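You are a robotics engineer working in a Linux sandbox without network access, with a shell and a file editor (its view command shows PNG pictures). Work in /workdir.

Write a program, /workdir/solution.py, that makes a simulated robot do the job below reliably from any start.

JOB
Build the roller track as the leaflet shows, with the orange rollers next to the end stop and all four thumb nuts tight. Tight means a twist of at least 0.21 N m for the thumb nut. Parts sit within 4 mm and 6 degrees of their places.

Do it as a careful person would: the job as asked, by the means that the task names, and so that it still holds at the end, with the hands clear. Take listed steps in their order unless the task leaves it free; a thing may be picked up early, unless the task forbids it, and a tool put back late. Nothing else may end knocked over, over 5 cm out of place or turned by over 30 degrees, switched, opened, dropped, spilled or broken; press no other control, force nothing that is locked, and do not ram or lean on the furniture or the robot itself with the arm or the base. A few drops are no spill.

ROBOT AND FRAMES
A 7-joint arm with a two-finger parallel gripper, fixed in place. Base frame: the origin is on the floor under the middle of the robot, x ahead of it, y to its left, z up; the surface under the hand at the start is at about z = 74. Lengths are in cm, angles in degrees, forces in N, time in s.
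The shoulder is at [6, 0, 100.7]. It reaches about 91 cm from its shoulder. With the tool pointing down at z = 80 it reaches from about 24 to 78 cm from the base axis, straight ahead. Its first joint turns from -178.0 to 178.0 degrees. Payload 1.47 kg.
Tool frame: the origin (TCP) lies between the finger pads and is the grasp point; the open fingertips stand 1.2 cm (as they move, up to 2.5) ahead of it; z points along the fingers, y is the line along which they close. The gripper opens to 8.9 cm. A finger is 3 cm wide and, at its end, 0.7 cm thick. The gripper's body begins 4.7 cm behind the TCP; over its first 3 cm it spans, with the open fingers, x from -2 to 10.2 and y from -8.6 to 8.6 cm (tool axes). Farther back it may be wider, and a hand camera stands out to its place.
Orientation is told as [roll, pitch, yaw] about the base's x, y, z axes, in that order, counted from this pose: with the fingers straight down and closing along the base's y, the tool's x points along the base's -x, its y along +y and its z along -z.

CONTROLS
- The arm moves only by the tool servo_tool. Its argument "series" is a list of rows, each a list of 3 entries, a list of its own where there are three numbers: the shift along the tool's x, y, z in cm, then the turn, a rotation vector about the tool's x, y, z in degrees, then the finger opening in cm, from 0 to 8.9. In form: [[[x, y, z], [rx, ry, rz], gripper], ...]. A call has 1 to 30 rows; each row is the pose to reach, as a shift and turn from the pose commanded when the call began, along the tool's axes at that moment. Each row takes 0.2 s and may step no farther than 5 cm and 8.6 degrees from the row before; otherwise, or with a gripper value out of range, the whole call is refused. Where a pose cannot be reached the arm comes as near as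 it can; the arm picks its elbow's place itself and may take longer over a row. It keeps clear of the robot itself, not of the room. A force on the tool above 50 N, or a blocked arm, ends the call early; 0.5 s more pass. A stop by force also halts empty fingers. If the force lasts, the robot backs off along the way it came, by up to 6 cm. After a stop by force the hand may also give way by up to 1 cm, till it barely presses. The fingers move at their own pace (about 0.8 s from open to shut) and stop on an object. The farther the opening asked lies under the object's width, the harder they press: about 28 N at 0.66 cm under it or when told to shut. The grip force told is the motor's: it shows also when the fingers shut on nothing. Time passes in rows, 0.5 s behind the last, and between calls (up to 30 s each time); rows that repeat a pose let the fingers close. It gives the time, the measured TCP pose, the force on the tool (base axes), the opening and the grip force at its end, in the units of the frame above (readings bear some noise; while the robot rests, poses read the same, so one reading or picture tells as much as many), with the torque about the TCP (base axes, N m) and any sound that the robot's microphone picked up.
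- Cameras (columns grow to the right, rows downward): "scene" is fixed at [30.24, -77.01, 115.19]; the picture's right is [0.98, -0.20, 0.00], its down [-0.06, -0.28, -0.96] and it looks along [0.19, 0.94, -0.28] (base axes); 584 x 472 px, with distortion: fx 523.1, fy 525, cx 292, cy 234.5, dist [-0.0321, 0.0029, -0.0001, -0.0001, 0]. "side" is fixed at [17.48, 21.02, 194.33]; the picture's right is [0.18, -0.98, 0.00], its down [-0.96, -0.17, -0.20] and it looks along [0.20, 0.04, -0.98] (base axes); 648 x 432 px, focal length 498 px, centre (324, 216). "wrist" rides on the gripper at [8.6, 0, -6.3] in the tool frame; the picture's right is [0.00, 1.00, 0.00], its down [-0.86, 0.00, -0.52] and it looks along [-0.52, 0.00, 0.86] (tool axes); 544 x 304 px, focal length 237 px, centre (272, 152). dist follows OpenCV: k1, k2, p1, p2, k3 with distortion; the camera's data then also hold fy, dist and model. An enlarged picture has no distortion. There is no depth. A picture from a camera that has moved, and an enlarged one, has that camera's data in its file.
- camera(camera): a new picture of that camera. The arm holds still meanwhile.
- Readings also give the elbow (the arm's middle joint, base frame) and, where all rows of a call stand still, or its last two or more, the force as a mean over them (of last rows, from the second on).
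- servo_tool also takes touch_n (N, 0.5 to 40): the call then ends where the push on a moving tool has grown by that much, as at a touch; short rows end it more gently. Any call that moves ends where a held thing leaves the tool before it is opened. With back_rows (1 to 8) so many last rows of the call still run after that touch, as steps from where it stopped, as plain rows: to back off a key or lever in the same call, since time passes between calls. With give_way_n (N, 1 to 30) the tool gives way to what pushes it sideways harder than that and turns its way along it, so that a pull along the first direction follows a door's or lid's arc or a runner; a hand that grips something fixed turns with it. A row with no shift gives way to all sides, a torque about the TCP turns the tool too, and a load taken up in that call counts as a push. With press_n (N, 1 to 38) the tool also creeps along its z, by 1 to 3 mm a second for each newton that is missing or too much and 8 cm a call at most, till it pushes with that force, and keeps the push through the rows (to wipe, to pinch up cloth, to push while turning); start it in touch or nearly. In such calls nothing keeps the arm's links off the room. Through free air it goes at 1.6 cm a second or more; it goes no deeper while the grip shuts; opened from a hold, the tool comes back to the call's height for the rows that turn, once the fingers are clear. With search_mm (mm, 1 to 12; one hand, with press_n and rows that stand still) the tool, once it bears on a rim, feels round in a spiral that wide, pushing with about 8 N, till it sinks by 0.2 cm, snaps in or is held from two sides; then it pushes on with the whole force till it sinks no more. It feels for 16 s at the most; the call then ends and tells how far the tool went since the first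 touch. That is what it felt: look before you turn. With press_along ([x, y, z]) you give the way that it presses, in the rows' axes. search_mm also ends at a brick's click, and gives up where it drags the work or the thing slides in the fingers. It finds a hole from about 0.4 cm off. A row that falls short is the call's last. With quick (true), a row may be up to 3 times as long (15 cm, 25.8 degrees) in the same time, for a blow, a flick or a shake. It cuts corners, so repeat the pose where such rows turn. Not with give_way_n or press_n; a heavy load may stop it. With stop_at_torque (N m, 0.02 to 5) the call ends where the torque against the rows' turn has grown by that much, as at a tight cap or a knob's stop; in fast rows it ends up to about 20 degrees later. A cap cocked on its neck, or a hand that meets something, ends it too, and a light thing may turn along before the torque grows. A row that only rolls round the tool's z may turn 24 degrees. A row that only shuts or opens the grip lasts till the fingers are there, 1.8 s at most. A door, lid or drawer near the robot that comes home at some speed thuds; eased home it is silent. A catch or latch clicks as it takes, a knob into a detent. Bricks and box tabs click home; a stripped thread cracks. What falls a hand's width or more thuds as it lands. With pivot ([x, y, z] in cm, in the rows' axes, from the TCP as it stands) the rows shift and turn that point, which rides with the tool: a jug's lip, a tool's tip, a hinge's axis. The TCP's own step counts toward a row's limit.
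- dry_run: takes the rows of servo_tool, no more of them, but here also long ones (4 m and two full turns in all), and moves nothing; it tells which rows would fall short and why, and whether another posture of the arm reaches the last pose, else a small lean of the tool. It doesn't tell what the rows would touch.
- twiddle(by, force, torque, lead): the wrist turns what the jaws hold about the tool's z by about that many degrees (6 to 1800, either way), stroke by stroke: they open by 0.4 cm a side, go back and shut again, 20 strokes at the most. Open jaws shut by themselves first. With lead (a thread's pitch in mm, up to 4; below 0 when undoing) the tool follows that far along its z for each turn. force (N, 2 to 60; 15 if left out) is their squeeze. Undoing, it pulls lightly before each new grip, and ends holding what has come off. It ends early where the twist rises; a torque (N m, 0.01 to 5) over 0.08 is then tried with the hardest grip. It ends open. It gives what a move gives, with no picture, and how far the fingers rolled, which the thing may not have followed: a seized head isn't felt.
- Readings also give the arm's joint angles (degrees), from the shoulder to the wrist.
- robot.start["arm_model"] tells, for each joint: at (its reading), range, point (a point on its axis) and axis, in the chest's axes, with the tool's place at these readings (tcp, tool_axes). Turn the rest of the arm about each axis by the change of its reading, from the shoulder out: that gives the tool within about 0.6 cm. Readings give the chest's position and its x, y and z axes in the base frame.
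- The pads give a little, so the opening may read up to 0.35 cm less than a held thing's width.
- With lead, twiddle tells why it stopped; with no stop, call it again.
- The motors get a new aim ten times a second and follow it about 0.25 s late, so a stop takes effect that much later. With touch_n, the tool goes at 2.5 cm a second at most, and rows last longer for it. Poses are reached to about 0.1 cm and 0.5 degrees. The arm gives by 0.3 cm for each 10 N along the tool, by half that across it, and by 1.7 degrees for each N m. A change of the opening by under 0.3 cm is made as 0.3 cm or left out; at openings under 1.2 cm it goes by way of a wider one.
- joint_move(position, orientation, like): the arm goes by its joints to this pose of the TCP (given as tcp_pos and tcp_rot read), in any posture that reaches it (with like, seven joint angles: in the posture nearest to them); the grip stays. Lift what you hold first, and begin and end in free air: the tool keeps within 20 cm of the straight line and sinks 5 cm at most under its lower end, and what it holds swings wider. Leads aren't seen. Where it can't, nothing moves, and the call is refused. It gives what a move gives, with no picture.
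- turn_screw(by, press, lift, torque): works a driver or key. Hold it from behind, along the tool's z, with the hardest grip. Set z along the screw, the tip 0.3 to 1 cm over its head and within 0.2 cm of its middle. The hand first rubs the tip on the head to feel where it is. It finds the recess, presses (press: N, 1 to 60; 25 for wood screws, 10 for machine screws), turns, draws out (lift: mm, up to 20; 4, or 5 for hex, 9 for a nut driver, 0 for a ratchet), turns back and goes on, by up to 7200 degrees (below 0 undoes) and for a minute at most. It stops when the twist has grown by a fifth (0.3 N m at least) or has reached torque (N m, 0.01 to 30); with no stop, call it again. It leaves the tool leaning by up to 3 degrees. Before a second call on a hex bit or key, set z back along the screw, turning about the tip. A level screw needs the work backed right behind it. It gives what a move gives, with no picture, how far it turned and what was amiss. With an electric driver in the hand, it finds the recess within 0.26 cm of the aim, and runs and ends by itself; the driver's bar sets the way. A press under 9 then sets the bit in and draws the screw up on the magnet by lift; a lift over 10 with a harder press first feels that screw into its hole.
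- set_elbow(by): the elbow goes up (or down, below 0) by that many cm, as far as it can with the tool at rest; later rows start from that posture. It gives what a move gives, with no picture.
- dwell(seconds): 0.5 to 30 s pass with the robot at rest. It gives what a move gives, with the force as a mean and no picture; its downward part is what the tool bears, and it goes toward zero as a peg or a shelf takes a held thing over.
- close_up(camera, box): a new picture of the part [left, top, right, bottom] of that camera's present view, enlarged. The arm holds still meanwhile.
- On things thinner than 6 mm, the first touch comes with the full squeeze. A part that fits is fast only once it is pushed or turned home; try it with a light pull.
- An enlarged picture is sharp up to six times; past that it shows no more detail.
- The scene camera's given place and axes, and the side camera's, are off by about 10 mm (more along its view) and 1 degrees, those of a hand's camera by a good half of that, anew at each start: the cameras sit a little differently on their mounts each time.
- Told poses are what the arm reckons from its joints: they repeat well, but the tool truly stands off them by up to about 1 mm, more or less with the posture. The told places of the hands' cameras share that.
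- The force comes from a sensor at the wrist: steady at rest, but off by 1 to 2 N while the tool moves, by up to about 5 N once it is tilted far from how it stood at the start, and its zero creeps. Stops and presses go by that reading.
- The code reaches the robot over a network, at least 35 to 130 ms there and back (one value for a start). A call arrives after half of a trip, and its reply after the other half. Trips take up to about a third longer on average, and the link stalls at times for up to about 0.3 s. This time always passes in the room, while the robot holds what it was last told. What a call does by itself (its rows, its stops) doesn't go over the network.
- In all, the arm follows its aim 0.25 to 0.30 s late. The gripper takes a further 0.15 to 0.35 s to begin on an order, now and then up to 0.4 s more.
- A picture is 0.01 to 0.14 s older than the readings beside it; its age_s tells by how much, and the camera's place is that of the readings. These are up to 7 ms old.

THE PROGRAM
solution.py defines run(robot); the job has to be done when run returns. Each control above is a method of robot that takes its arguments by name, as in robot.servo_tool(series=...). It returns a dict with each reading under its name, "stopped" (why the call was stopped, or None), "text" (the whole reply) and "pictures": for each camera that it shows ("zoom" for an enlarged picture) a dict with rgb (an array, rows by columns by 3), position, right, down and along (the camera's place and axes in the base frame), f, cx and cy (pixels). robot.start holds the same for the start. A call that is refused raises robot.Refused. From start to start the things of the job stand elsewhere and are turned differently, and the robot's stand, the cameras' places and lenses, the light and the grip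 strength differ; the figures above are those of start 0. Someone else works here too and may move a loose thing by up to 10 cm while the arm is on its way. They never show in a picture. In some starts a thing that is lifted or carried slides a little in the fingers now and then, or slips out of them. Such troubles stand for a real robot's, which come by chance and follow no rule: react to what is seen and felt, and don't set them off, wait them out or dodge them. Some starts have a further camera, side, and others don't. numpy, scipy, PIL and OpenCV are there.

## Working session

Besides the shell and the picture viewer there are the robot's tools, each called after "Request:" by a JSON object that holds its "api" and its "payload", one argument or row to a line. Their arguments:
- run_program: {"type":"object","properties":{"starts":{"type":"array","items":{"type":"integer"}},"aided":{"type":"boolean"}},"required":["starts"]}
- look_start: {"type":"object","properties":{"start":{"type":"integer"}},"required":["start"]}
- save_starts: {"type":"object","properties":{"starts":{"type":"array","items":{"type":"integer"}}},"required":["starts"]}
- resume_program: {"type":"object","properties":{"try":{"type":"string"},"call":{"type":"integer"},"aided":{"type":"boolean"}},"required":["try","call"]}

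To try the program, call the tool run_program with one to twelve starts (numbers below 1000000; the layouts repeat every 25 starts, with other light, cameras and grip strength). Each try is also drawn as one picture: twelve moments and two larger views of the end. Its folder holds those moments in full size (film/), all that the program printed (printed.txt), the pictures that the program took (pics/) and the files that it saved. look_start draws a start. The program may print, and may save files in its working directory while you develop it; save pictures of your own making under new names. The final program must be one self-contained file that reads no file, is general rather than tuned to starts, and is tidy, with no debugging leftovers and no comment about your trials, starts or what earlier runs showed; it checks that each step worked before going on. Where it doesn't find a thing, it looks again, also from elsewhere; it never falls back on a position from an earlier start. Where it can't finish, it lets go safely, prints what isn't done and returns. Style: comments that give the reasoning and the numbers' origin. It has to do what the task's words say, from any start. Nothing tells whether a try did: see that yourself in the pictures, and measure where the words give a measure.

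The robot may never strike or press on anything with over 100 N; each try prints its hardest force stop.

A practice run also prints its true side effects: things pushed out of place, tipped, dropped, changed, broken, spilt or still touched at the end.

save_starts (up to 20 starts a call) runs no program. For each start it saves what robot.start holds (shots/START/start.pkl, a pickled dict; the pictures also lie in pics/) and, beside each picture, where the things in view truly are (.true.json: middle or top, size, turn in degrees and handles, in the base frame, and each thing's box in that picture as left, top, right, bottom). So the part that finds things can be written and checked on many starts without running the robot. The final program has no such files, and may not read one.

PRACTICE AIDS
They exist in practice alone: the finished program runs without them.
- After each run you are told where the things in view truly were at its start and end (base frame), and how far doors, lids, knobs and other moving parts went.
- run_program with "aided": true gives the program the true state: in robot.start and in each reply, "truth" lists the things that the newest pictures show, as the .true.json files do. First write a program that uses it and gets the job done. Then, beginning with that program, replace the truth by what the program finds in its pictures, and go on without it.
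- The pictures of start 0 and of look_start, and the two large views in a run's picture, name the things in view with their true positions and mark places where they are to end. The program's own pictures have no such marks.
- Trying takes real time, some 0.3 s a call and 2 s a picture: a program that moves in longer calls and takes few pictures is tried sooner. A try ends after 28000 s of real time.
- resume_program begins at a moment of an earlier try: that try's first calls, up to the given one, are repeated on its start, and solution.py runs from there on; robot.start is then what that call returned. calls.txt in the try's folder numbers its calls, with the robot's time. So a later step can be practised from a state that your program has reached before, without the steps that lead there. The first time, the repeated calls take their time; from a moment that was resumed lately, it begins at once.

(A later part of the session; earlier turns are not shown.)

```bash
cd /workdir && wc -l src/* tmp/dev.py && cat mk.sh && cat src/g_job.py
```

```text
  126 src/a_geom.py
  167 src/b_parts.py
  277 src/c_vision.py
  171 src/d_arm.py
  128 src/e_bench.py
  156 src/f_plan.py
  320 src/g_job.py
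   95 tmp/dev.py
 1440 total
#!/bin/bash
# usage: mk.sh [experiment]  - builds solution.py, with the harness if an experiment is named
cd /workdir
if [ -n "$1" ]; then cat src/[a-y]_*.py tmp/dev.py tmp/$1.py > solution.py; else cat src/[a-z]_*.py > solution.py; fi
python3 -m py_compile solution.py && rm -rf __pycache__


# ---------------------------------------------------------------- the job

THREAD_PITCH = 0.125  # M8
NUT_START = 0.9  # a nut slips on to less than this over its seat before its thread takes
TIGHT, PULL_TO = 0.21, 0.36  # asked for, and aimed at; the pads slip on the nut at about 0.5


class Job:
    def __init__(self, robot):
        self.arm = Arm(robot)
        self.bench = Bench(self.arm)
        self.planner = Planner(self.arm, self.bench)
        self.held = None  # the grasp in force

    # -------- getting about

    def aloft(self, pose):
        """The way from a pose to where the hand and its load clear the studs and the leaflet."""
        points = skin(finger_boxes(2) + HAND + (self.held.part.boxes(self.held.hold) if self.held else []), 99)
        plate = self.bench.plate
        rise = max(0, plate[2, 3] + STUD_HEIGHT + 1.6 * (not self.held) + 0.7 - apply(pose, points)[:, 2].min())
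        way = [pose]
        for lift in (min(rise, 4), rise - min(rise, 4)):
            way.append(shifted(way[-1], Z * lift))
            while lift and self.arm.spare(way[-1]) < 0.25:
                way[-1] = shifted(way[-1], -0.1 * rot(Z * self.arm.outward(pose[:3, 3]))[:, 0])
        way.append(shifted(way[-1], -plate[:3, 1] * max(0, self.bench.local(way[-1][:3, 3])[1] - 2)))
        return way

    def travel(self, goal):
        way = self.aloft(self.arm.aim)[1:] + self.aloft(goal)[::-1]
        self.arm.move(*way, step=2.5 if self.held else 3.5)

    def look(self, target, distance, swing=0):
        self.travel(self.arm.facing(target, distance, swing))
        return self.arm.overview(2)

    def survey(self):
        """Looks over the whole bench; the near row is there because the fingers hide the front."""
        views, plate = [], self.bench.plate
        self.arm.opening = 0.8
        for x, y in ((36, 4), (0, 4), (-36, 4), (-32, -17), (0, -19), (32, -17)):
            target = apply(plate, [x, y, 0])
            views += self.look(target, 44, wrap(bearing(plate[:3, 1]) - self.arm.outward(target)))
        self.bench.recognise(views)

    # -------- taking a part

    def find(self, name):
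        """The nearest loose part of a kind, sought afresh from close by, and the views of it."""
        bench = self.bench
        if not bench.loose(name):
            self.survey()
        if not bench.loose(name):
            raise Trouble(f'no {name} is to be seen')
        known = min(bench.loose(name), key=lambda part: norm(part.place - self.arm.shoulder))
        bench.parts.remove(known)
        self.arm.opening = GRIPS[name][0] + 1.2
        views = self.look(known.place, 22 + 0.8 * known.shape.half[0])
        bench.recognise(views)
        for part in bench.loose(name):
            if norm(part.place - known.place) < 1.5:
                return part, views
        raise Trouble(f'the {name} is no longer where it was')

    def pick(self, grasp, views):
        arm, bench, part = self.arm, self.bench, grasp.part
        arm.opening = grasp.opening
        self.travel(grasp.start @ inv(grasp.hold) @ frame(-4 * Z))
        view = arm.close_up(part.boxes())
        pose, quality = bench.measure(part, [view])
        if quality < 0.45 or gap(pose, part.pose)[0] > 0.4:
            raise Trouble(f'the {part.name} is no longer where it was')
        likeness = inv(part.pose) @ grasp.start
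        part.pose = bench.measure(part, [view] + views)[0]
        grasp.start = part.pose @ likeness
        tool = grasp.start @ inv(grasp.hold)
        arm.move(tool @ frame(-3.5 * Z))
        arm.move(tool, step=0.4, touch_n=5)
        arm.grip(0)
        self.held = grasp
        self.confirm_grip()
        # The camera judges changes of the hold better than the hold itself, unless that is far off.
        seen, grasp.quality = self.sight_in_hand()
        if gap(seen, grasp.hold)[0] < 0.25:
            grasp.bias = inv(seen) @ grasp.hold

    def gripping(self, width):
        return width - 0.45 < self.arm.width < width + 0.35  # the pads give by up to 0.35

    def confirm_grip(self):
        if not self.gripping(self.held.width):
            raise Trouble(f'the {self.held.part.name} is not in the fingers')

    def sight_in_hand(self):
        """The part's pose in the fingers.  They leave it free to slide and turn in the pads' plane."""
        arm, grasp, shape = self.arm, self.held, self.held.part.shape
        view = arm.close_up(grasp.part.boxes(arm.pose @ grasp.hold))
        axes, leeway = view.tool[:3, :3], (0.3, 0.1, 0.3, 0.5, 2, 0.5)
        fit = refine(shape, view.tool @ grasp.hold, [view], leeway, axes)
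        if fit[1] < 0.8 * grasp.quality:
            pose = search(shape, view.tool @ grasp.hold, [view], (1, 0, 1.2, 0, 8, 0), axes, step=0.15)
            wider = refine(shape, pose, [view], leeway, axes)
            fit = wider if wider[1] > fit[1] + 0.1 else fit
        return inv(view.tool) @ fit[0], fit[1]

    def inspect(self):
        """Brings the hold up to date, in case the part has slid."""
        self.confirm_grip()
        grasp = self.held
        seen, quality = self.sight_in_hand()
        if quality < 0.5 * grasp.quality:
            raise Trouble(f'the {grasp.part.name} has shifted in the fingers')
        distance, angle = gap(seen @ grasp.bias, grasp.hold)
        if distance > 0.08 or angle > 1.5:  # less is the noise of measuring
            grasp.hold = seen @ grasp.bias

    # -------- putting it in

    def tool_over(self, height):
        grasp = self.held
        name = grasp.part.name if grasp.end[2, 3] > self.bench.plate[2, 3] + 1.5 else None  # on the track
        return self.planner.tool_for(name, shifted(grasp.end, Z * height), grasp.hold)

    def height(self):
        """How far the held part is over its seat."""
        return (self.arm.pose @ self.held.hold - self.held.end)[2, 3]

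    def hover(self, seat):
        self.travel(self.tool_over(seat.rise + 0.7)[0])
        self.inspect()
        self.arm.move(self.tool_over(seat.rise + 0.5)[0])

    def lower(self, lowest):
        """Down the planned line; where the part catches, the hand feels its way on."""
        arm, aside = self.arm, np.zeros(3)
        for _ in range(5):
            before = self.height()
            heights = [*np.arange(before - 0.1, lowest - 0.4, -0.2), lowest - 0.4, lowest - 0.4]
            arm.follow([shifted(self.tool_over(height)[0], aside) for height in heights], touch_n=5)
            self.confirm_grip()
            caught = self.height()
            if caught > lowest + 0.2:
                arm.feel(7)
            if self.height() > lowest + 0.2:
                self.inspect()
            if self.height() > max(lowest + 0.5, caught - 0.3):
                arm.feel(9, search_mm=4)
            if self.height() < lowest + 0.2:
                return
            if self.height() > before - 0.2:
                break
            aside = (arm.pose - self.tool_over(self.height())[0])[:3, 3] * [1, 1, 0]
        raise Trouble(f'the {self.held.part.name} does not go in')

    def right(self, height):
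        """A tipped part hangs on the studs' threads.  Tipping the hand further rocks it
        upright between the fingertips, and friction keeps it so as the hand comes back."""
        grasp, pose = self.held, shifted(self.held.end, Z * height)
        tilt = self.tool_over(height)[1]
        further = tilt + np.degrees(THREAD_PLAY / THREAD_LENGTH) + 1.5  # 1.5 of it springs back
        tools = [self.planner.rocked(grasp.part.name, pose, grasp.hold, *way) for way in ((further, THREAD_PLAY), (tilt, 0))]
        self.arm.follow(self.arm.path(tools, 0.4) + tools[-1:] * 3)
        grasp.hold = inv(tools[-1]) @ pose

    def insert(self, seat):
        self.hover(seat)
        if self.tool_over(seat.rise)[1] > FREE_TILT + 1:
            self.lower(seat.rise - THREAD_LENGTH + 0.4)
            self.right(seat.rise - THREAD_LENGTH)
        self.lower(NUT_START * (seat.name == 'nut'))
        part, height = self.held.part, self.height()
        self.release()
        part.pose, part.fitted, seat.part = shifted(seat.pose, Z * height * (seat.name == 'nut')), True, part

    def release(self):
        arm = self.arm
        arm.grip(self.held.width + 0.6)
        self.held = None
        arm.move(arm.aim @ frame(-4 * Z), step=1.5)

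    def set_down(self):
        """Lays the held part down at its grasp's end, by touch."""
        grasp = self.held
        self.travel(self.tool_over(2.0)[0])
        self.arm.follow([self.tool_over(height)[0] for height in np.arange(1.8, -0.7, -0.2)], touch_n=4)
        grasp.part.pose = frame(grasp.end[:3, 3], rot(Z * bearing(grasp.end[:3, 0])))
        self.release()

    def fetch(self, part, views):
        """Brings a part nearer or clear of its neighbours, where it can be gripped as its seat needs."""
        for pose in self.bench.free_places(part)[:6]:
            grasp = self.planner.grasp(part, Seat(part.name, pose, 2.0), on_track=False, limit=14)
            if grasp is not None:
                self.pick(grasp, views)
                return self.set_down()
        raise Trouble(f'the {part.name} cannot be reached')

    def check(self, seat):
        """Measures a fitted part, from afar too if the nearest view leaves doubt."""
        part = seat.part
        for first in (True, False):
            views = [self.arm.close_up(part.boxes())] if first else self.look(part.place, 28)
            pose, quality = self.bench.measure(part, views, rise=1)
            if quality > 0.45 and gap(pose, part.pose)[0] < 0.3:
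                return pose
        self.bench.parts.remove(part)
        seat.part = None
        raise Trouble(f'the {seat.name} is not in its place')

    def fit(self, seat):
        while True:
            part, views = self.find(seat.name)
            grasp = self.planner.grasp(part, seat)
            if grasp is not None:
                break
            if part.place[2] < -1:
                raise Trouble('')
            self.fetch(part, views)
        self.pick(grasp, views)
        self.insert(seat)
        self.check(seat)

    # -------- the nuts

    def take_hold(self, tools, height):
        """Swings the open hand through these poses and grips the nut.  Gives the force and
        the moment before the grip, which are the sensor's zero in this posture."""
        arm = self.arm
        arm.move(*[shifted(tool, Z * height) for tool in tools])
        zero = arm.force, arm.moment
        arm.grip(0)
        if not self.gripping(GRIPS['nut'][0]):
            raise Trouble('the fingers missed the nut')
        return zero

    def approach(self, seat):
        """Brings the open hand over a nut on its stud.  Gives the stroke and the nut's height."""
        stroke = self.planner.stroke(seat)
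        self.arm.opening = NUT_OPENING
        self.travel(shifted(stroke[0], Z) @ frame(-3 * Z))
        height = (self.check(seat) - seat.pose)[2, 3]
        self.travel(shifted(stroke[0], Z) @ frame(-3 * Z))
        return stroke, max(height, 0)

    def run_down(self, seat):
        """Turns the nut down stroke by stroke until it meets the bar."""
        arm = self.arm
        stroke, height = self.approach(seat)
        sweep, back = 4 * (len(stroke) - 1), stroke[:1]
        for _ in range(int((height / THREAD_PITCH + 2) * 360 / sweep)):  # two turns to spare
            self.take_hold(back, height)
            heights = np.maximum(height - THREAD_PITCH / 90 * np.arange(len(stroke)), 0)
            stopped = arm.follow([shifted(tool, Z * up) for tool, up in zip(stroke, heights)][2::2], stop_at_torque=0.2)
            arm.grip(NUT_OPENING)
            reached = int(np.argmin([gap(arm.pose, tool)[1] for tool in stroke]))
            height, back = heights[reached], stroke[reached::-1][::2] + stroke[:1]
            seat.part.pose = shifted(seat.pose, Z * height)
            if stopped and height < 0.15:
                arm.move(arm.aim @ frame(-4 * Z), step=1.5)
                return
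        raise Trouble('the nut does not come down onto the bar')

    def pull_tight(self, seat):
        """Turns the nut on in small steps until it bears the twist at rest.  (Moving, it shows
        more than it keeps.)  The pads hold best on its flats, which come by every 45 degrees."""
        arm = self.arm
        stroke, height = self.approach(seat)
        if height > 0.15:
            raise Trouble('the nut stands off the bar')
        force, moment = self.take_hold(stroke[:1], 0)
        borne = 0
        for tool in stroke[1:]:
            arm.follow([tool] * 4)
            lever = (arm.pose - seat.pose)[:3, 3] / 100  # from the stud to the TCP, in m
            borne = max(borne, (arm.moment - moment + np.cross(lever, arm.force - force))[2])
            if borne > PULL_TO:
                break
        arm.grip(NUT_OPENING)
        arm.move(arm.aim @ frame(-4 * Z), step=1.5)
        if borne < TIGHT + 0.08:  # the readings scatter by 0.02, and their zero drifts by 0.04
            raise Trouble(f'the nut bears only {borne:.2f} N m')

    # -------- the whole

    def recover(self):
        """Gets the hand free and empty after a trouble."""
        arm, grasp = self.arm, self.held
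        if grasp is not None and self.gripping(grasp.width):
            grasp.end = grasp.start
            return self.set_down()
        self.held = None
        arm.grip(min(8.9, max(arm.opening, arm.width + 0.6)))
        arm.move(arm.aim @ frame(-3 * Z), step=1.5)

    def complete(self, seat):
        if seat.part is None:
            self.fit(seat)
        if seat.name == 'nut':
            self.run_down(seat)
            self.pull_tight(seat)

    def persist(self, step, *arguments):
        """Tries a step up to six times."""
        for _ in range(6):
            try:
                return step(*arguments)
            except Trouble as trouble:
                print(f'{trouble}; trying again')
                self.recover()
        raise Trouble('giving up')

    def run(self):
        self.persist(self.bench.locate_plate)
        self.persist(self.survey)
        for seat in leaflet_steps(self.bench.plate):
            self.persist(self.complete, seat)
        self.travel(self.arm.facing(self.bench.plate[:3, 3], 40))
```

```bash
cd /workdir && cat src/a_geom.py src/b_parts.py src/d_arm.py
```

```text
"""Builds the roller track in the leaflet's order: rails, steel rollers, orange rollers,
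end stop, sleeves, guide bars, thumb nuts.

Everything is measured with the wrist camera.  Its mount is first calibrated on the base
plate; then each part is found by colour, located by fitting its edges, measured again in
the fingers just before it goes in, and checked by touch and by sight once it is in.
Lengths are in cm, angles in degrees, forces in N, torques in N m.
"""
import itertools

import cv2
import numpy as np
from scipy.ndimage import gaussian_filter1d
from scipy.optimize import least_squares
from scipy.spatial.transform import Rotation

X, Y, Z = np.eye(3)
inv = np.linalg.inv
norm = np.linalg.norm


class Trouble(Exception):
    """A step went wrong in a way that a fresh look and another go may mend."""


# ---------------------------------------------------------------- poses (4 x 4 matrices)

def rot(vector):
    return Rotation.from_rotvec(np.array(vector, float), degrees=True).as_matrix()


def rotvec(matrix):
    return Rotation.from_matrix(matrix).as_rotvec(degrees=True)


def frame(place=(0, 0, 0), axes=np.eye(3)):
    pose = np.eye(4)
    pose[:3, :3], pose[:3, 3] = axes, place
    return pose


def shifted(pose, by):
    return frame(pose[:3, 3] + by, pose[:3, :3])


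def turned(pose, vector, pivot):
    turn = rot(vector)
    return frame(pivot - turn @ pivot, turn) @ pose


def apply(pose, points):
    return np.asarray(points, float) @ pose[:3, :3].T + pose[:3, 3]


def unit(vectors):
    return vectors / np.maximum(norm(vectors, axis=-1, keepdims=True), 1e-9)


def wrap(angle):
    return (angle + 180) % 360 - 180


def bearing(vector):
    return np.degrees(np.arctan2(vector[1], vector[0]))


def angle_between(a, b):
    return np.degrees(np.arccos(np.clip(unit(a) @ unit(b), -1, 1)))


def gap(a, b):
    """Distance and angle between two poses."""
    return norm(a[:3, 3] - b[:3, 3]), norm(rotvec(a[:3, :3].T @ b[:3, :3]))


def tool_axes(heading, pitch=0.0, roll=0.0):
    """Fingers down and the camera's side towards `heading`; pitch swings the fingers
    towards that side, roll swings them to its left."""
    return rot(Z * heading) @ rot(X * roll) @ rot(-Y * pitch) @ np.diag([1.0, -1, -1])


# ---------------------------------------------------------------- boxes: (pose, half sizes)

def box(x0, x1, y0, y1, z0, z1):
    low, high = np.array([x0, y0, z0], float), np.array([x1, y1, z1], float)
    return frame((low + high) / 2), abs(high - low) / 2


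def placed(pose, boxes):
    return [(pose @ own, half) for own, half in boxes]


def skin(boxes, step=0.7):
    """Points all over the faces of the boxes."""
    points = []
    for pose, half in boxes:
        grid = np.meshgrid(*[np.linspace(-h, h, int(np.ceil(2 * h / step)) + 1) for h in half])
        grid = np.stack(grid, -1).reshape(-1, 3)
        points.append(apply(pose, grid[(abs(grid) > half - 1e-6).any(1)]))
    return np.vstack(points)


def clearances(points, boxes, enough=1.0):
    """The least distance from the points to each box (below 0 inside), up to `enough`."""
    result = np.full(len(boxes), enough)
    low, high = points.min(0) - enough, points.max(0) + enough
    for k, (pose, half) in enumerate(boxes):
        extent = abs(pose[:3, :3]) @ half
        if (pose[:3, 3] + extent > low).all() and (pose[:3, 3] - extent < high).all():
            near = points[points[:, 2] < pose[2, 3] + extent[2] + enough]
            out = abs((near - pose[:3, 3]) @ pose[:3, :3]) - half
            result[k] = (norm(np.maximum(out, 0), axis=1) + np.minimum(out.max(1), 0)).min(initial=enough)
    return result


def hidden(points, eye, boxes):
    """Which of the points have one of the boxes between them and the eye."""
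    result = np.zeros(len(points), bool)
    for pose, half in boxes:
        start = (eye - pose[:3, 3]) @ pose[:3, :3]
        way = (points - eye) @ pose[:3, :3] + 1e-12
        a, b = (-half - start) / way, (half - start) / way
        enter, leave = np.minimum(a, b).max(1), np.maximum(a, b).min(1)
        result |= (enter < leave) & (enter < 0.995) & (leave > 0)
    return result


# ---------------------------------------------------------------- the kit and the hand
# All sizes are the kit's own, measured in enlarged pictures.  A part's frame has its origin
# in the part's middle, x along a long part and z up.  The plate's frame lies in the middle
# of its top face, with x along the arrow.

PLATE_THICKNESS = 0.8
STUD_X, STUD_Y, STUD_HEIGHT = 15.0, 8.5, 9.9
STUDS = [(x, y) for y in (STUD_Y, -STUD_Y) for x in (-STUD_X, STUD_X)]
SLOTS = 4.6 * (np.arange(6) - 2.5)
RAIL_HEIGHT, SLEEVE_HEIGHT, BAR_HEIGHT, NUT_HEIGHT, STOP_HEIGHT = 3.6, 3.0, 1.6, 1.6, 6.2
ROLLER_RADIUS, ROLLER_AXIS_HEIGHT = 1.35, 2.7
TRAY_THICKNESS = 0.8
ARROW = [(-12, -0.9), (2, -0.9), (2, -2.7), (8, 0), (2, 2.7), (2, 0.9), (-12, 0.9)]


class Shape:
    """The edges by which a thing is located, as sample points with their tangents and the
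    normals of the two faces that meet there."""

    def __init__(self, half, core):
        self.half = np.array(half, float)
        self.core = [(frame(), np.array(core, float))]  # solid: it hides the edges behind it
        self.samples = np.zeros((0, 4, 3))
        self.cylinders = []

    def add(self, *columns):
        self.samples = np.concatenate([self.samples, np.stack(np.broadcast_arrays(*columns), 1)])

    def line(self, a, b, face, other, count=None):
        a, b = np.array(a, float), np.array(b, float)
        share = np.linspace(0.15, 0.85, count or int(np.clip(norm(b - a), 6, 24)))
        self.add(a + share[:, None] * (b - a), unit(b - a), face, other)

    def circle(self, middle, face, radius, rim=False, count=24):
        """A circle on a face: a hole's mouth, or with `rim` the end of a cylinder."""
        angle = np.linspace(0, 2 * np.pi, count, endpoint=False)[:, None]
        out = np.cos(angle) * Y + np.sin(angle) * np.cross(face, Y)
        self.add(middle + radius * out, np.cross(face, out), face, out if rim else face)

    def block(self, middle=(0, 0, 0), top=True):
        for along in range(3):
            for i, j in itertools.product((-1, 1), repeat=2):
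                face, other = i * np.eye(3)[along - 1], j * np.eye(3)[along - 2]
                if top or max(face[2], other[2]) < 1:
                    centre, way = middle + (face + other) * self.half, np.eye(3)[along] * self.half
                    self.line(centre - way, centre + way, face, other)

    def cylinder(self, a, b, radius, count):
        self.cylinders.append((np.array(a, float), np.array(b, float), radius, count))

    def edges(self, pose, eye, screens):
        """Points and tangents of the edges that the eye sees, in the thing's own frame."""
        own_eye = apply(inv(pose), eye)
        point, tangent, face, other = self.samples.transpose(1, 0, 2)
        sight = unit(own_eye - point)
        facing = np.maximum((face * sight).sum(1), (other * sight).sum(1)) > 0.03
        points, tangents = [point[facing]], [tangent[facing]]
        for a, b, radius, count in self.cylinders:  # a cylinder's outline depends on the eye
            axis = unit(b - a)
            across = own_eye - a - (own_eye - a) @ axis * axis
            if norm(across) > 1.5 * radius:
                sine = radius / norm(across)
                for side in (-1, 1):
                    out = sine * unit(across) + side * np.sqrt(1 - sine ** 2) * np.cross(axis, unit(across))
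                    points.append(a + np.linspace(0.1, 0.9, count)[:, None] * (b - a) + radius * out)
                    tangents.append(np.tile(axis, (count, 1)))
        points, tangents = np.vstack(points), np.vstack(tangents)
        seen = ~hidden(apply(pose, points), eye, list(screens) + placed(pose, self.core))
        return points[seen], tangents[seen]


def plate_shape():
    shape = Shape((17, 10, PLATE_THICKNESS / 2), (0, 0, 0))
    shape.block(middle=-Z * PLATE_THICKNESS / 2)
    for a, b in zip(ARROW, ARROW[1:] + ARROW[:1]):
        shape.line((*a, 0.02), (*b, 0.02), Z, Z, count=20)
    for x, y in STUDS:
        shape.cylinder((x, y, 0), (x, y, STUD_HEIGHT), 0.4, 12)
    return shape


def rail_shape():
    top = RAIL_HEIGHT / 2
    shape = Shape((16.5, 1.0, top), (16.4, 0.9, 0.6))
    shape.block(top=False)
    # The top is a row of teeth; with its chamfers a slot is 1.4 wide.
    for a, b in zip([-16.5, *(SLOTS + 0.7)], [*(SLOTS - 0.7), 16.5]):
        for side in (-1, 1):
            shape.line((a, side, top), (b, side, top), Z, side * Y)
        for x in (a, b):
            shape.line((x, -1, top), (x, 1, top), Z, Z)
    for x, face in itertools.product((-STUD_X, STUD_X), (Z, -Z)):
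        shape.circle(x * X + top * face, face, 0.46)
    return shape


def bar_shape():
    shape = Shape((16.5, 1.1, BAR_HEIGHT / 2), (16.4, 1.0, 0.7))
    shape.block()
    for x, face in itertools.product((-STUD_X, STUD_X), (Z, -Z)):
        shape.circle(x * X + BAR_HEIGHT / 2 * face, face, 0.46)
    return shape


def stop_shape():
    shape = Shape((6.0, 0.8, STOP_HEIGHT / 2), (5.9, 0.7, 3.0))
    shape.block()
    return shape


def roller_shape():
    shape = Shape((9.3, ROLLER_RADIUS, ROLLER_RADIUS), (7.2, 0.9, 0.9))
    shape.cylinder(-7.1 * X, 7.1 * X, 1.4, 24)  # its skin shows a little over the size that is felt
    for end in (X, -X):
        shape.circle(7.1 * end, end, 1.4, rim=True)
        shape.circle(7.3 * end, end, 1.1)  # the black bearing
        shape.cylinder(7.4 * end, 9.2 * end, 0.25, 3)  # the axle
        shape.circle(9.3 * end, end, 0.25, rim=True, count=12)
    return shape


def ring_shape(radius, height, bore, collar=0.0):
    """A sleeve, or a nut's head, which stands on a narrow collar."""
    shape = Shape((radius, radius, height / 2), (0.65 * radius, 0.65 * radius, height / 2 - collar - 0.1))
    top, bottom = Z * height / 2, Z * (collar - height / 2)
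    shape.cylinder(bottom, top, radius, 8)
    for middle, face in ((top, Z), (bottom, -Z)):
        shape.circle(middle, face, radius, rim=True, count=36)
        shape.circle(middle, face, bore)
    return shape


PLATE = plate_shape()
SHAPES = {'rail': rail_shape(), 'steel roller': roller_shape(), 'orange roller': roller_shape(),
          'end stop': stop_shape(), 'sleeve': ring_shape(1.0, SLEEVE_HEIGHT, 0.44),
          'bar': bar_shape(), 'nut': ring_shape(1.48, NUT_HEIGHT, 0.42, 0.5)}
COUNTS = {'rail': 2, 'steel roller': 4, 'orange roller': 2, 'end stop': 1, 'sleeve': 4,
          'bar': 2, 'nut': 4}
RINGS = ('sleeve', 'nut')
ROLLERS = ('steel roller', 'orange roller')


def fingertip(opening):
    """How far the tips stand ahead of the TCP: the fingers swing on links 5.5 long."""
    return np.sqrt(5.5 ** 2 - (opening / 2 - 0.9) ** 2) - 3.0


def finger_boxes(opening):
    tip, boxes = fingertip(opening), []
    for side in (-1, 1):
        pad = side * opening / 2
        boxes += [box(-1.6, 1.6, pad, pad + side * 0.7, tip - 0.9, tip),
                  box(-1.6, 1.6, pad, pad + side * 1.35, tip - 4.0, tip - 0.9),
                  box(-1.6, 1.6, pad, pad + side * 2.3, tip - 5.0, tip - 4.0),
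                  box(-1.2, 1.2, pad, pad + side * 3.6, tip - 6.0, tip - 5.0),
                  box(-1.0, 1.0, pad, pad + side * 5.1, tip - 9.0, tip - 6.0)]
    return boxes


HAND = [box(-2.7, 2.7, -5.2, 5.2, -8.0, -4.7), box(-3.8, 3.8, -5.2, 5.2, -15.0, -8.0),
        box(7.5, 11.8, -1.5, 1.5, -10.8, -5.8),  # the camera
        box(3.0, 8.6, -0.7, 0.7, -13.0, -8.5),  # its stalk
        box(-6.0, -3.0, -2.5, 2.5, -12.5, -8.2),  # the box on the other side
        box(-5.0, 5.0, -5.0, 5.0, -28.0, -15.0)]  # the wrist

HAND_SKIN = skin(HAND, 1.2)

# ---------------------------------------------------------------- moving

class Arm:
    """The arm in base-frame poses.  Rows count from the commanded pose, so that is kept."""

    def __init__(self, robot):
        self.robot, self.reading = robot, robot.start
        self.model = {key: np.array(value) for key, value in robot.start['arm_model'].items()}
        self.chest = frame(robot.start['chest position'], np.array(robot.start['chest axes']).T)
        self.rest = frame(self.model['tcp'], Rotation.from_matrix(self.model['tool_axes'].T).as_matrix())
        self.shoulder = apply(self.chest, self.model['point'][1])
        self.aim = self.chest @ self.rest
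        self.opening = min(8.9, self.width)
        self.tool_to_camera = inv(self.aim) @ camera_pose(robot.start['pictures']['wrist'])
        self.mount = np.eye(4)  # from the camera's told pose to its true one

    @property
    def pose(self):
        turn = Rotation.from_euler('xyz', self.reading['tcp_rot'], degrees=True).as_matrix()
        return frame(self.reading['tcp_pos'], turn @ np.diag([-1.0, 1, -1]))

    @property
    def width(self):
        return self.reading['gripper_width']

    @property
    def force(self):
        return np.array(self.reading['force'])

    @property
    def moment(self):
        return np.array(self.reading['moment'])

    def outward(self, place):
        return bearing(place - self.shoulder)

    def swing(self, pose):
        """The camera's heading, counted from straight away from the robot.  The last joint
        ends 175 degrees either way from there."""
        return wrap(bearing(pose[:3, 0]) - self.outward(pose[:3, 3]))

    def joints_for(self, pose):
        """Joint angles with the elbow up and over the line to the hand, or None."""
        goal = inv(self.chest) @ pose
        joints = np.array([self.outward(pose[:3, 3]), 20, 0, 90, 0, 65, -self.swing(pose)])
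        for _ in range(40):
            chain, axes, pivots = np.eye(4), [], []
            turns = Rotation.from_rotvec(self.model['axis'] * (joints - self.model['at'])[:, None], degrees=True)
            for axis, pivot, turn in zip(self.model['axis'], self.model['point'], turns.as_matrix()):
                axes.append(chain[:3, :3] @ axis)
                pivots.append(apply(chain, pivot))
                chain = chain @ frame(pivot - turn @ pivot, turn)
            tool = chain @ self.rest
            error = np.r_[(goal - tool)[:3, 3] / 30, np.radians(rotvec(goal[:3, :3] @ tool[:3, :3].T))]
            if norm(error) < 1e-3:
                low, high = self.model['range'].T
                return joints if ((joints > low + 5) & (joints < high - 5)).all() else None
            jacobian = np.c_[np.cross(axes, tool[:3, 3] - pivots) / 30, axes].T
            step = jacobian.T @ np.linalg.solve(jacobian @ jacobian.T + 0.002 * np.eye(6), error)
            joints = joints + np.degrees(step) * min(1, 0.4 / norm(step))
        return None

    def spare(self, pose):
        """How much farther the arm could stretch.  By the arm's model, upper arm and forearm
        make 64.88, and the wrist lies 24.68 up the tool's axis and 7.6 beside it."""
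        way = pose[:3, 3] - 24.68 * pose[:3, 2] - self.shoulder
        along = way @ pose[:3, 2]
        return 64.88 - np.hypot(along, np.sqrt(way @ way - along ** 2) - 7.6)

    def reaches(self, pose, spare=1.0):
        """Whether the pose has reach to spare and keeps the wrist bent (straight, it is singular)."""
        if self.spare(pose) < spare or abs(self.swing(pose)) > 140:
            return False
        joints = self.joints_for(pose)
        return joints is not None and joints[5] > 22

    def between(self, start, end, step):
        """Poses along a straight line; the hand turns the way that its last joint allows."""
        turn = wrap(self.outward(end[:3, 3]) - self.outward(start[:3, 3])) + self.swing(end) - self.swing(start)
        lean = rotvec(start[:3, :3].T @ rot(-Z * turn) @ end[:3, :3])
        way = end[:3, 3] - start[:3, 3]
        count = int(np.ceil(max(norm(way) / step, (abs(turn) + norm(lean)) / min(8.0, 2.5 * step), 1e-6)))
        return [frame(start[:3, 3] + way * k, rot(Z * turn * k) @ start[:3, :3] @ rot(lean * k))
                for k in np.arange(1, count + 1) / count]

    def path(self, goals, step):
        return [pose for a, b in zip([self.aim, *goals], goals) for pose in self.between(a, b, step)]

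    def follow(self, poses, **options):
        """Runs through the poses, one a row.  Tells why it stopped early, if it did."""
        while poses:
            rows = []
            for pose in poses[:30]:
                change = inv(self.aim) @ pose
                rows.append([change[:3, 3].tolist(), rotvec(change[:3, :3]).tolist(), float(self.opening)])
                if norm(rows[-1][1]) > 160:
                    break
            self.reading = self.robot.servo_tool(series=rows, **options)
            if self.reading['stopped']:
                self.aim = self.pose
                return self.reading['stopped']
            self.aim, poses = poses[len(rows) - 1], poses[len(rows):]
        return None

    def move(self, *goals, step=3.5, **options):
        """Through free air and to rest: the last pose is held while the arm catches up."""
        for _ in range(2):
            stopped = self.follow(self.path(goals, step) + [goals[-1]] * 3, **options)
            if stopped:
                raise Trouble(stopped)
            # Stops and presses shift the commanded pose; at rest the readings show where it is.
            distance, angle = gap(self.pose, goals[-1])
            if distance < 0.25 and angle < 1.5:
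                error = inv(self.aim) @ self.pose
                self.aim = self.aim @ frame(0.6 * error[:3, 3], rot(0.6 * rotvec(error[:3, :3])))
                return
            self.aim, goals = self.pose, goals[-1:]
        if distance > 0.6 or angle > 3:
            raise Trouble('the arm fell short')

    def feel(self, force, **options):
        """Presses straight down with this force."""
        down = (-Z @ self.aim[:3, :3]).tolist()
        stopped = self.follow([self.aim] * 5, press_n=force, press_along=down, **options)
        self.aim = self.pose
        return stopped

    def grip(self, opening):
        self.opening = opening
        self.follow([self.aim] * 4)

    def unwind(self, pose):
        """To a pose high in free air, with the joints in their plain posture."""
        turn = Rotation.from_matrix(pose[:3, :3] @ np.diag([-1.0, 1, -1])).as_euler('xyz', degrees=True)
        self.reading = self.robot.joint_move(position=pose[:3, 3].tolist(), orientation=turn.tolist(),
                                             like=self.joints_for(pose).tolist())
        self.aim = pose
        self.move(pose)

    def facing(self, target, distance, swing=0, pitch=31):
        """A tool pose from which the camera looks at the target (at pitch 31, straight down).
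        Where that is out of reach, the hand leans outwards or inwards as far as it has to."""
        away = self.outward(target)
        for lean in sorted(range(-60, 61, 4), key=abs):
            axes = rot(-lean * rot(Z * away)[:, 1]) @ tool_axes(away + swing, pitch)
            pose = frame(target - axes @ (self.tool_to_camera[:3, 3] + distance * self.tool_to_camera[:3, 2]), axes)
            if self.reaches(pose):
                return pose
        raise Trouble('no viewpoint within reach')

    def picture(self, left, top, right, bottom):
        reply = self.robot.close_up(camera='wrist', box=[float(v) for v in (left, top, right, bottom)])
        return View(reply['pictures']['zoom'], self.mount, self.tool_to_camera, self.width)

    def overview(self, tiles=1):
        """All that the camera sees; in more tiles it shows more detail."""
        size = np.array(self.robot.start['pictures']['wrist']['rgb'].shape[1::-1])
        tile = size * min(1, 1.04 / tiles)  # tiles overlap a little
        corners = itertools.product(*np.linspace((0, 0), size - tile, tiles).T)
        return [self.picture(*corner, *(corner + tile)) for corner in corners]

    def close_up(self, boxes):
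        """A picture just large enough for as much of the boxes as is in sight."""
        whole = View(self.robot.start['pictures']['wrist'], self.mount, self.tool_to_camera, self.width)
        whole.told = self.pose @ self.tool_to_camera
        whole.correct(self.mount)
        pixels = np.clip(whole.project(skin(boxes, 3)), 0, whole.size)
        half = whole.size * np.clip((np.ptp(pixels, axis=0) / whole.size).max() + 0.03, 1 / 5, 1) / 2
        middle = np.clip((pixels.min(0) + pixels.max(0)) / 2, half, whole.size - half)
        return self.picture(*(middle - half), *(middle + half))
```

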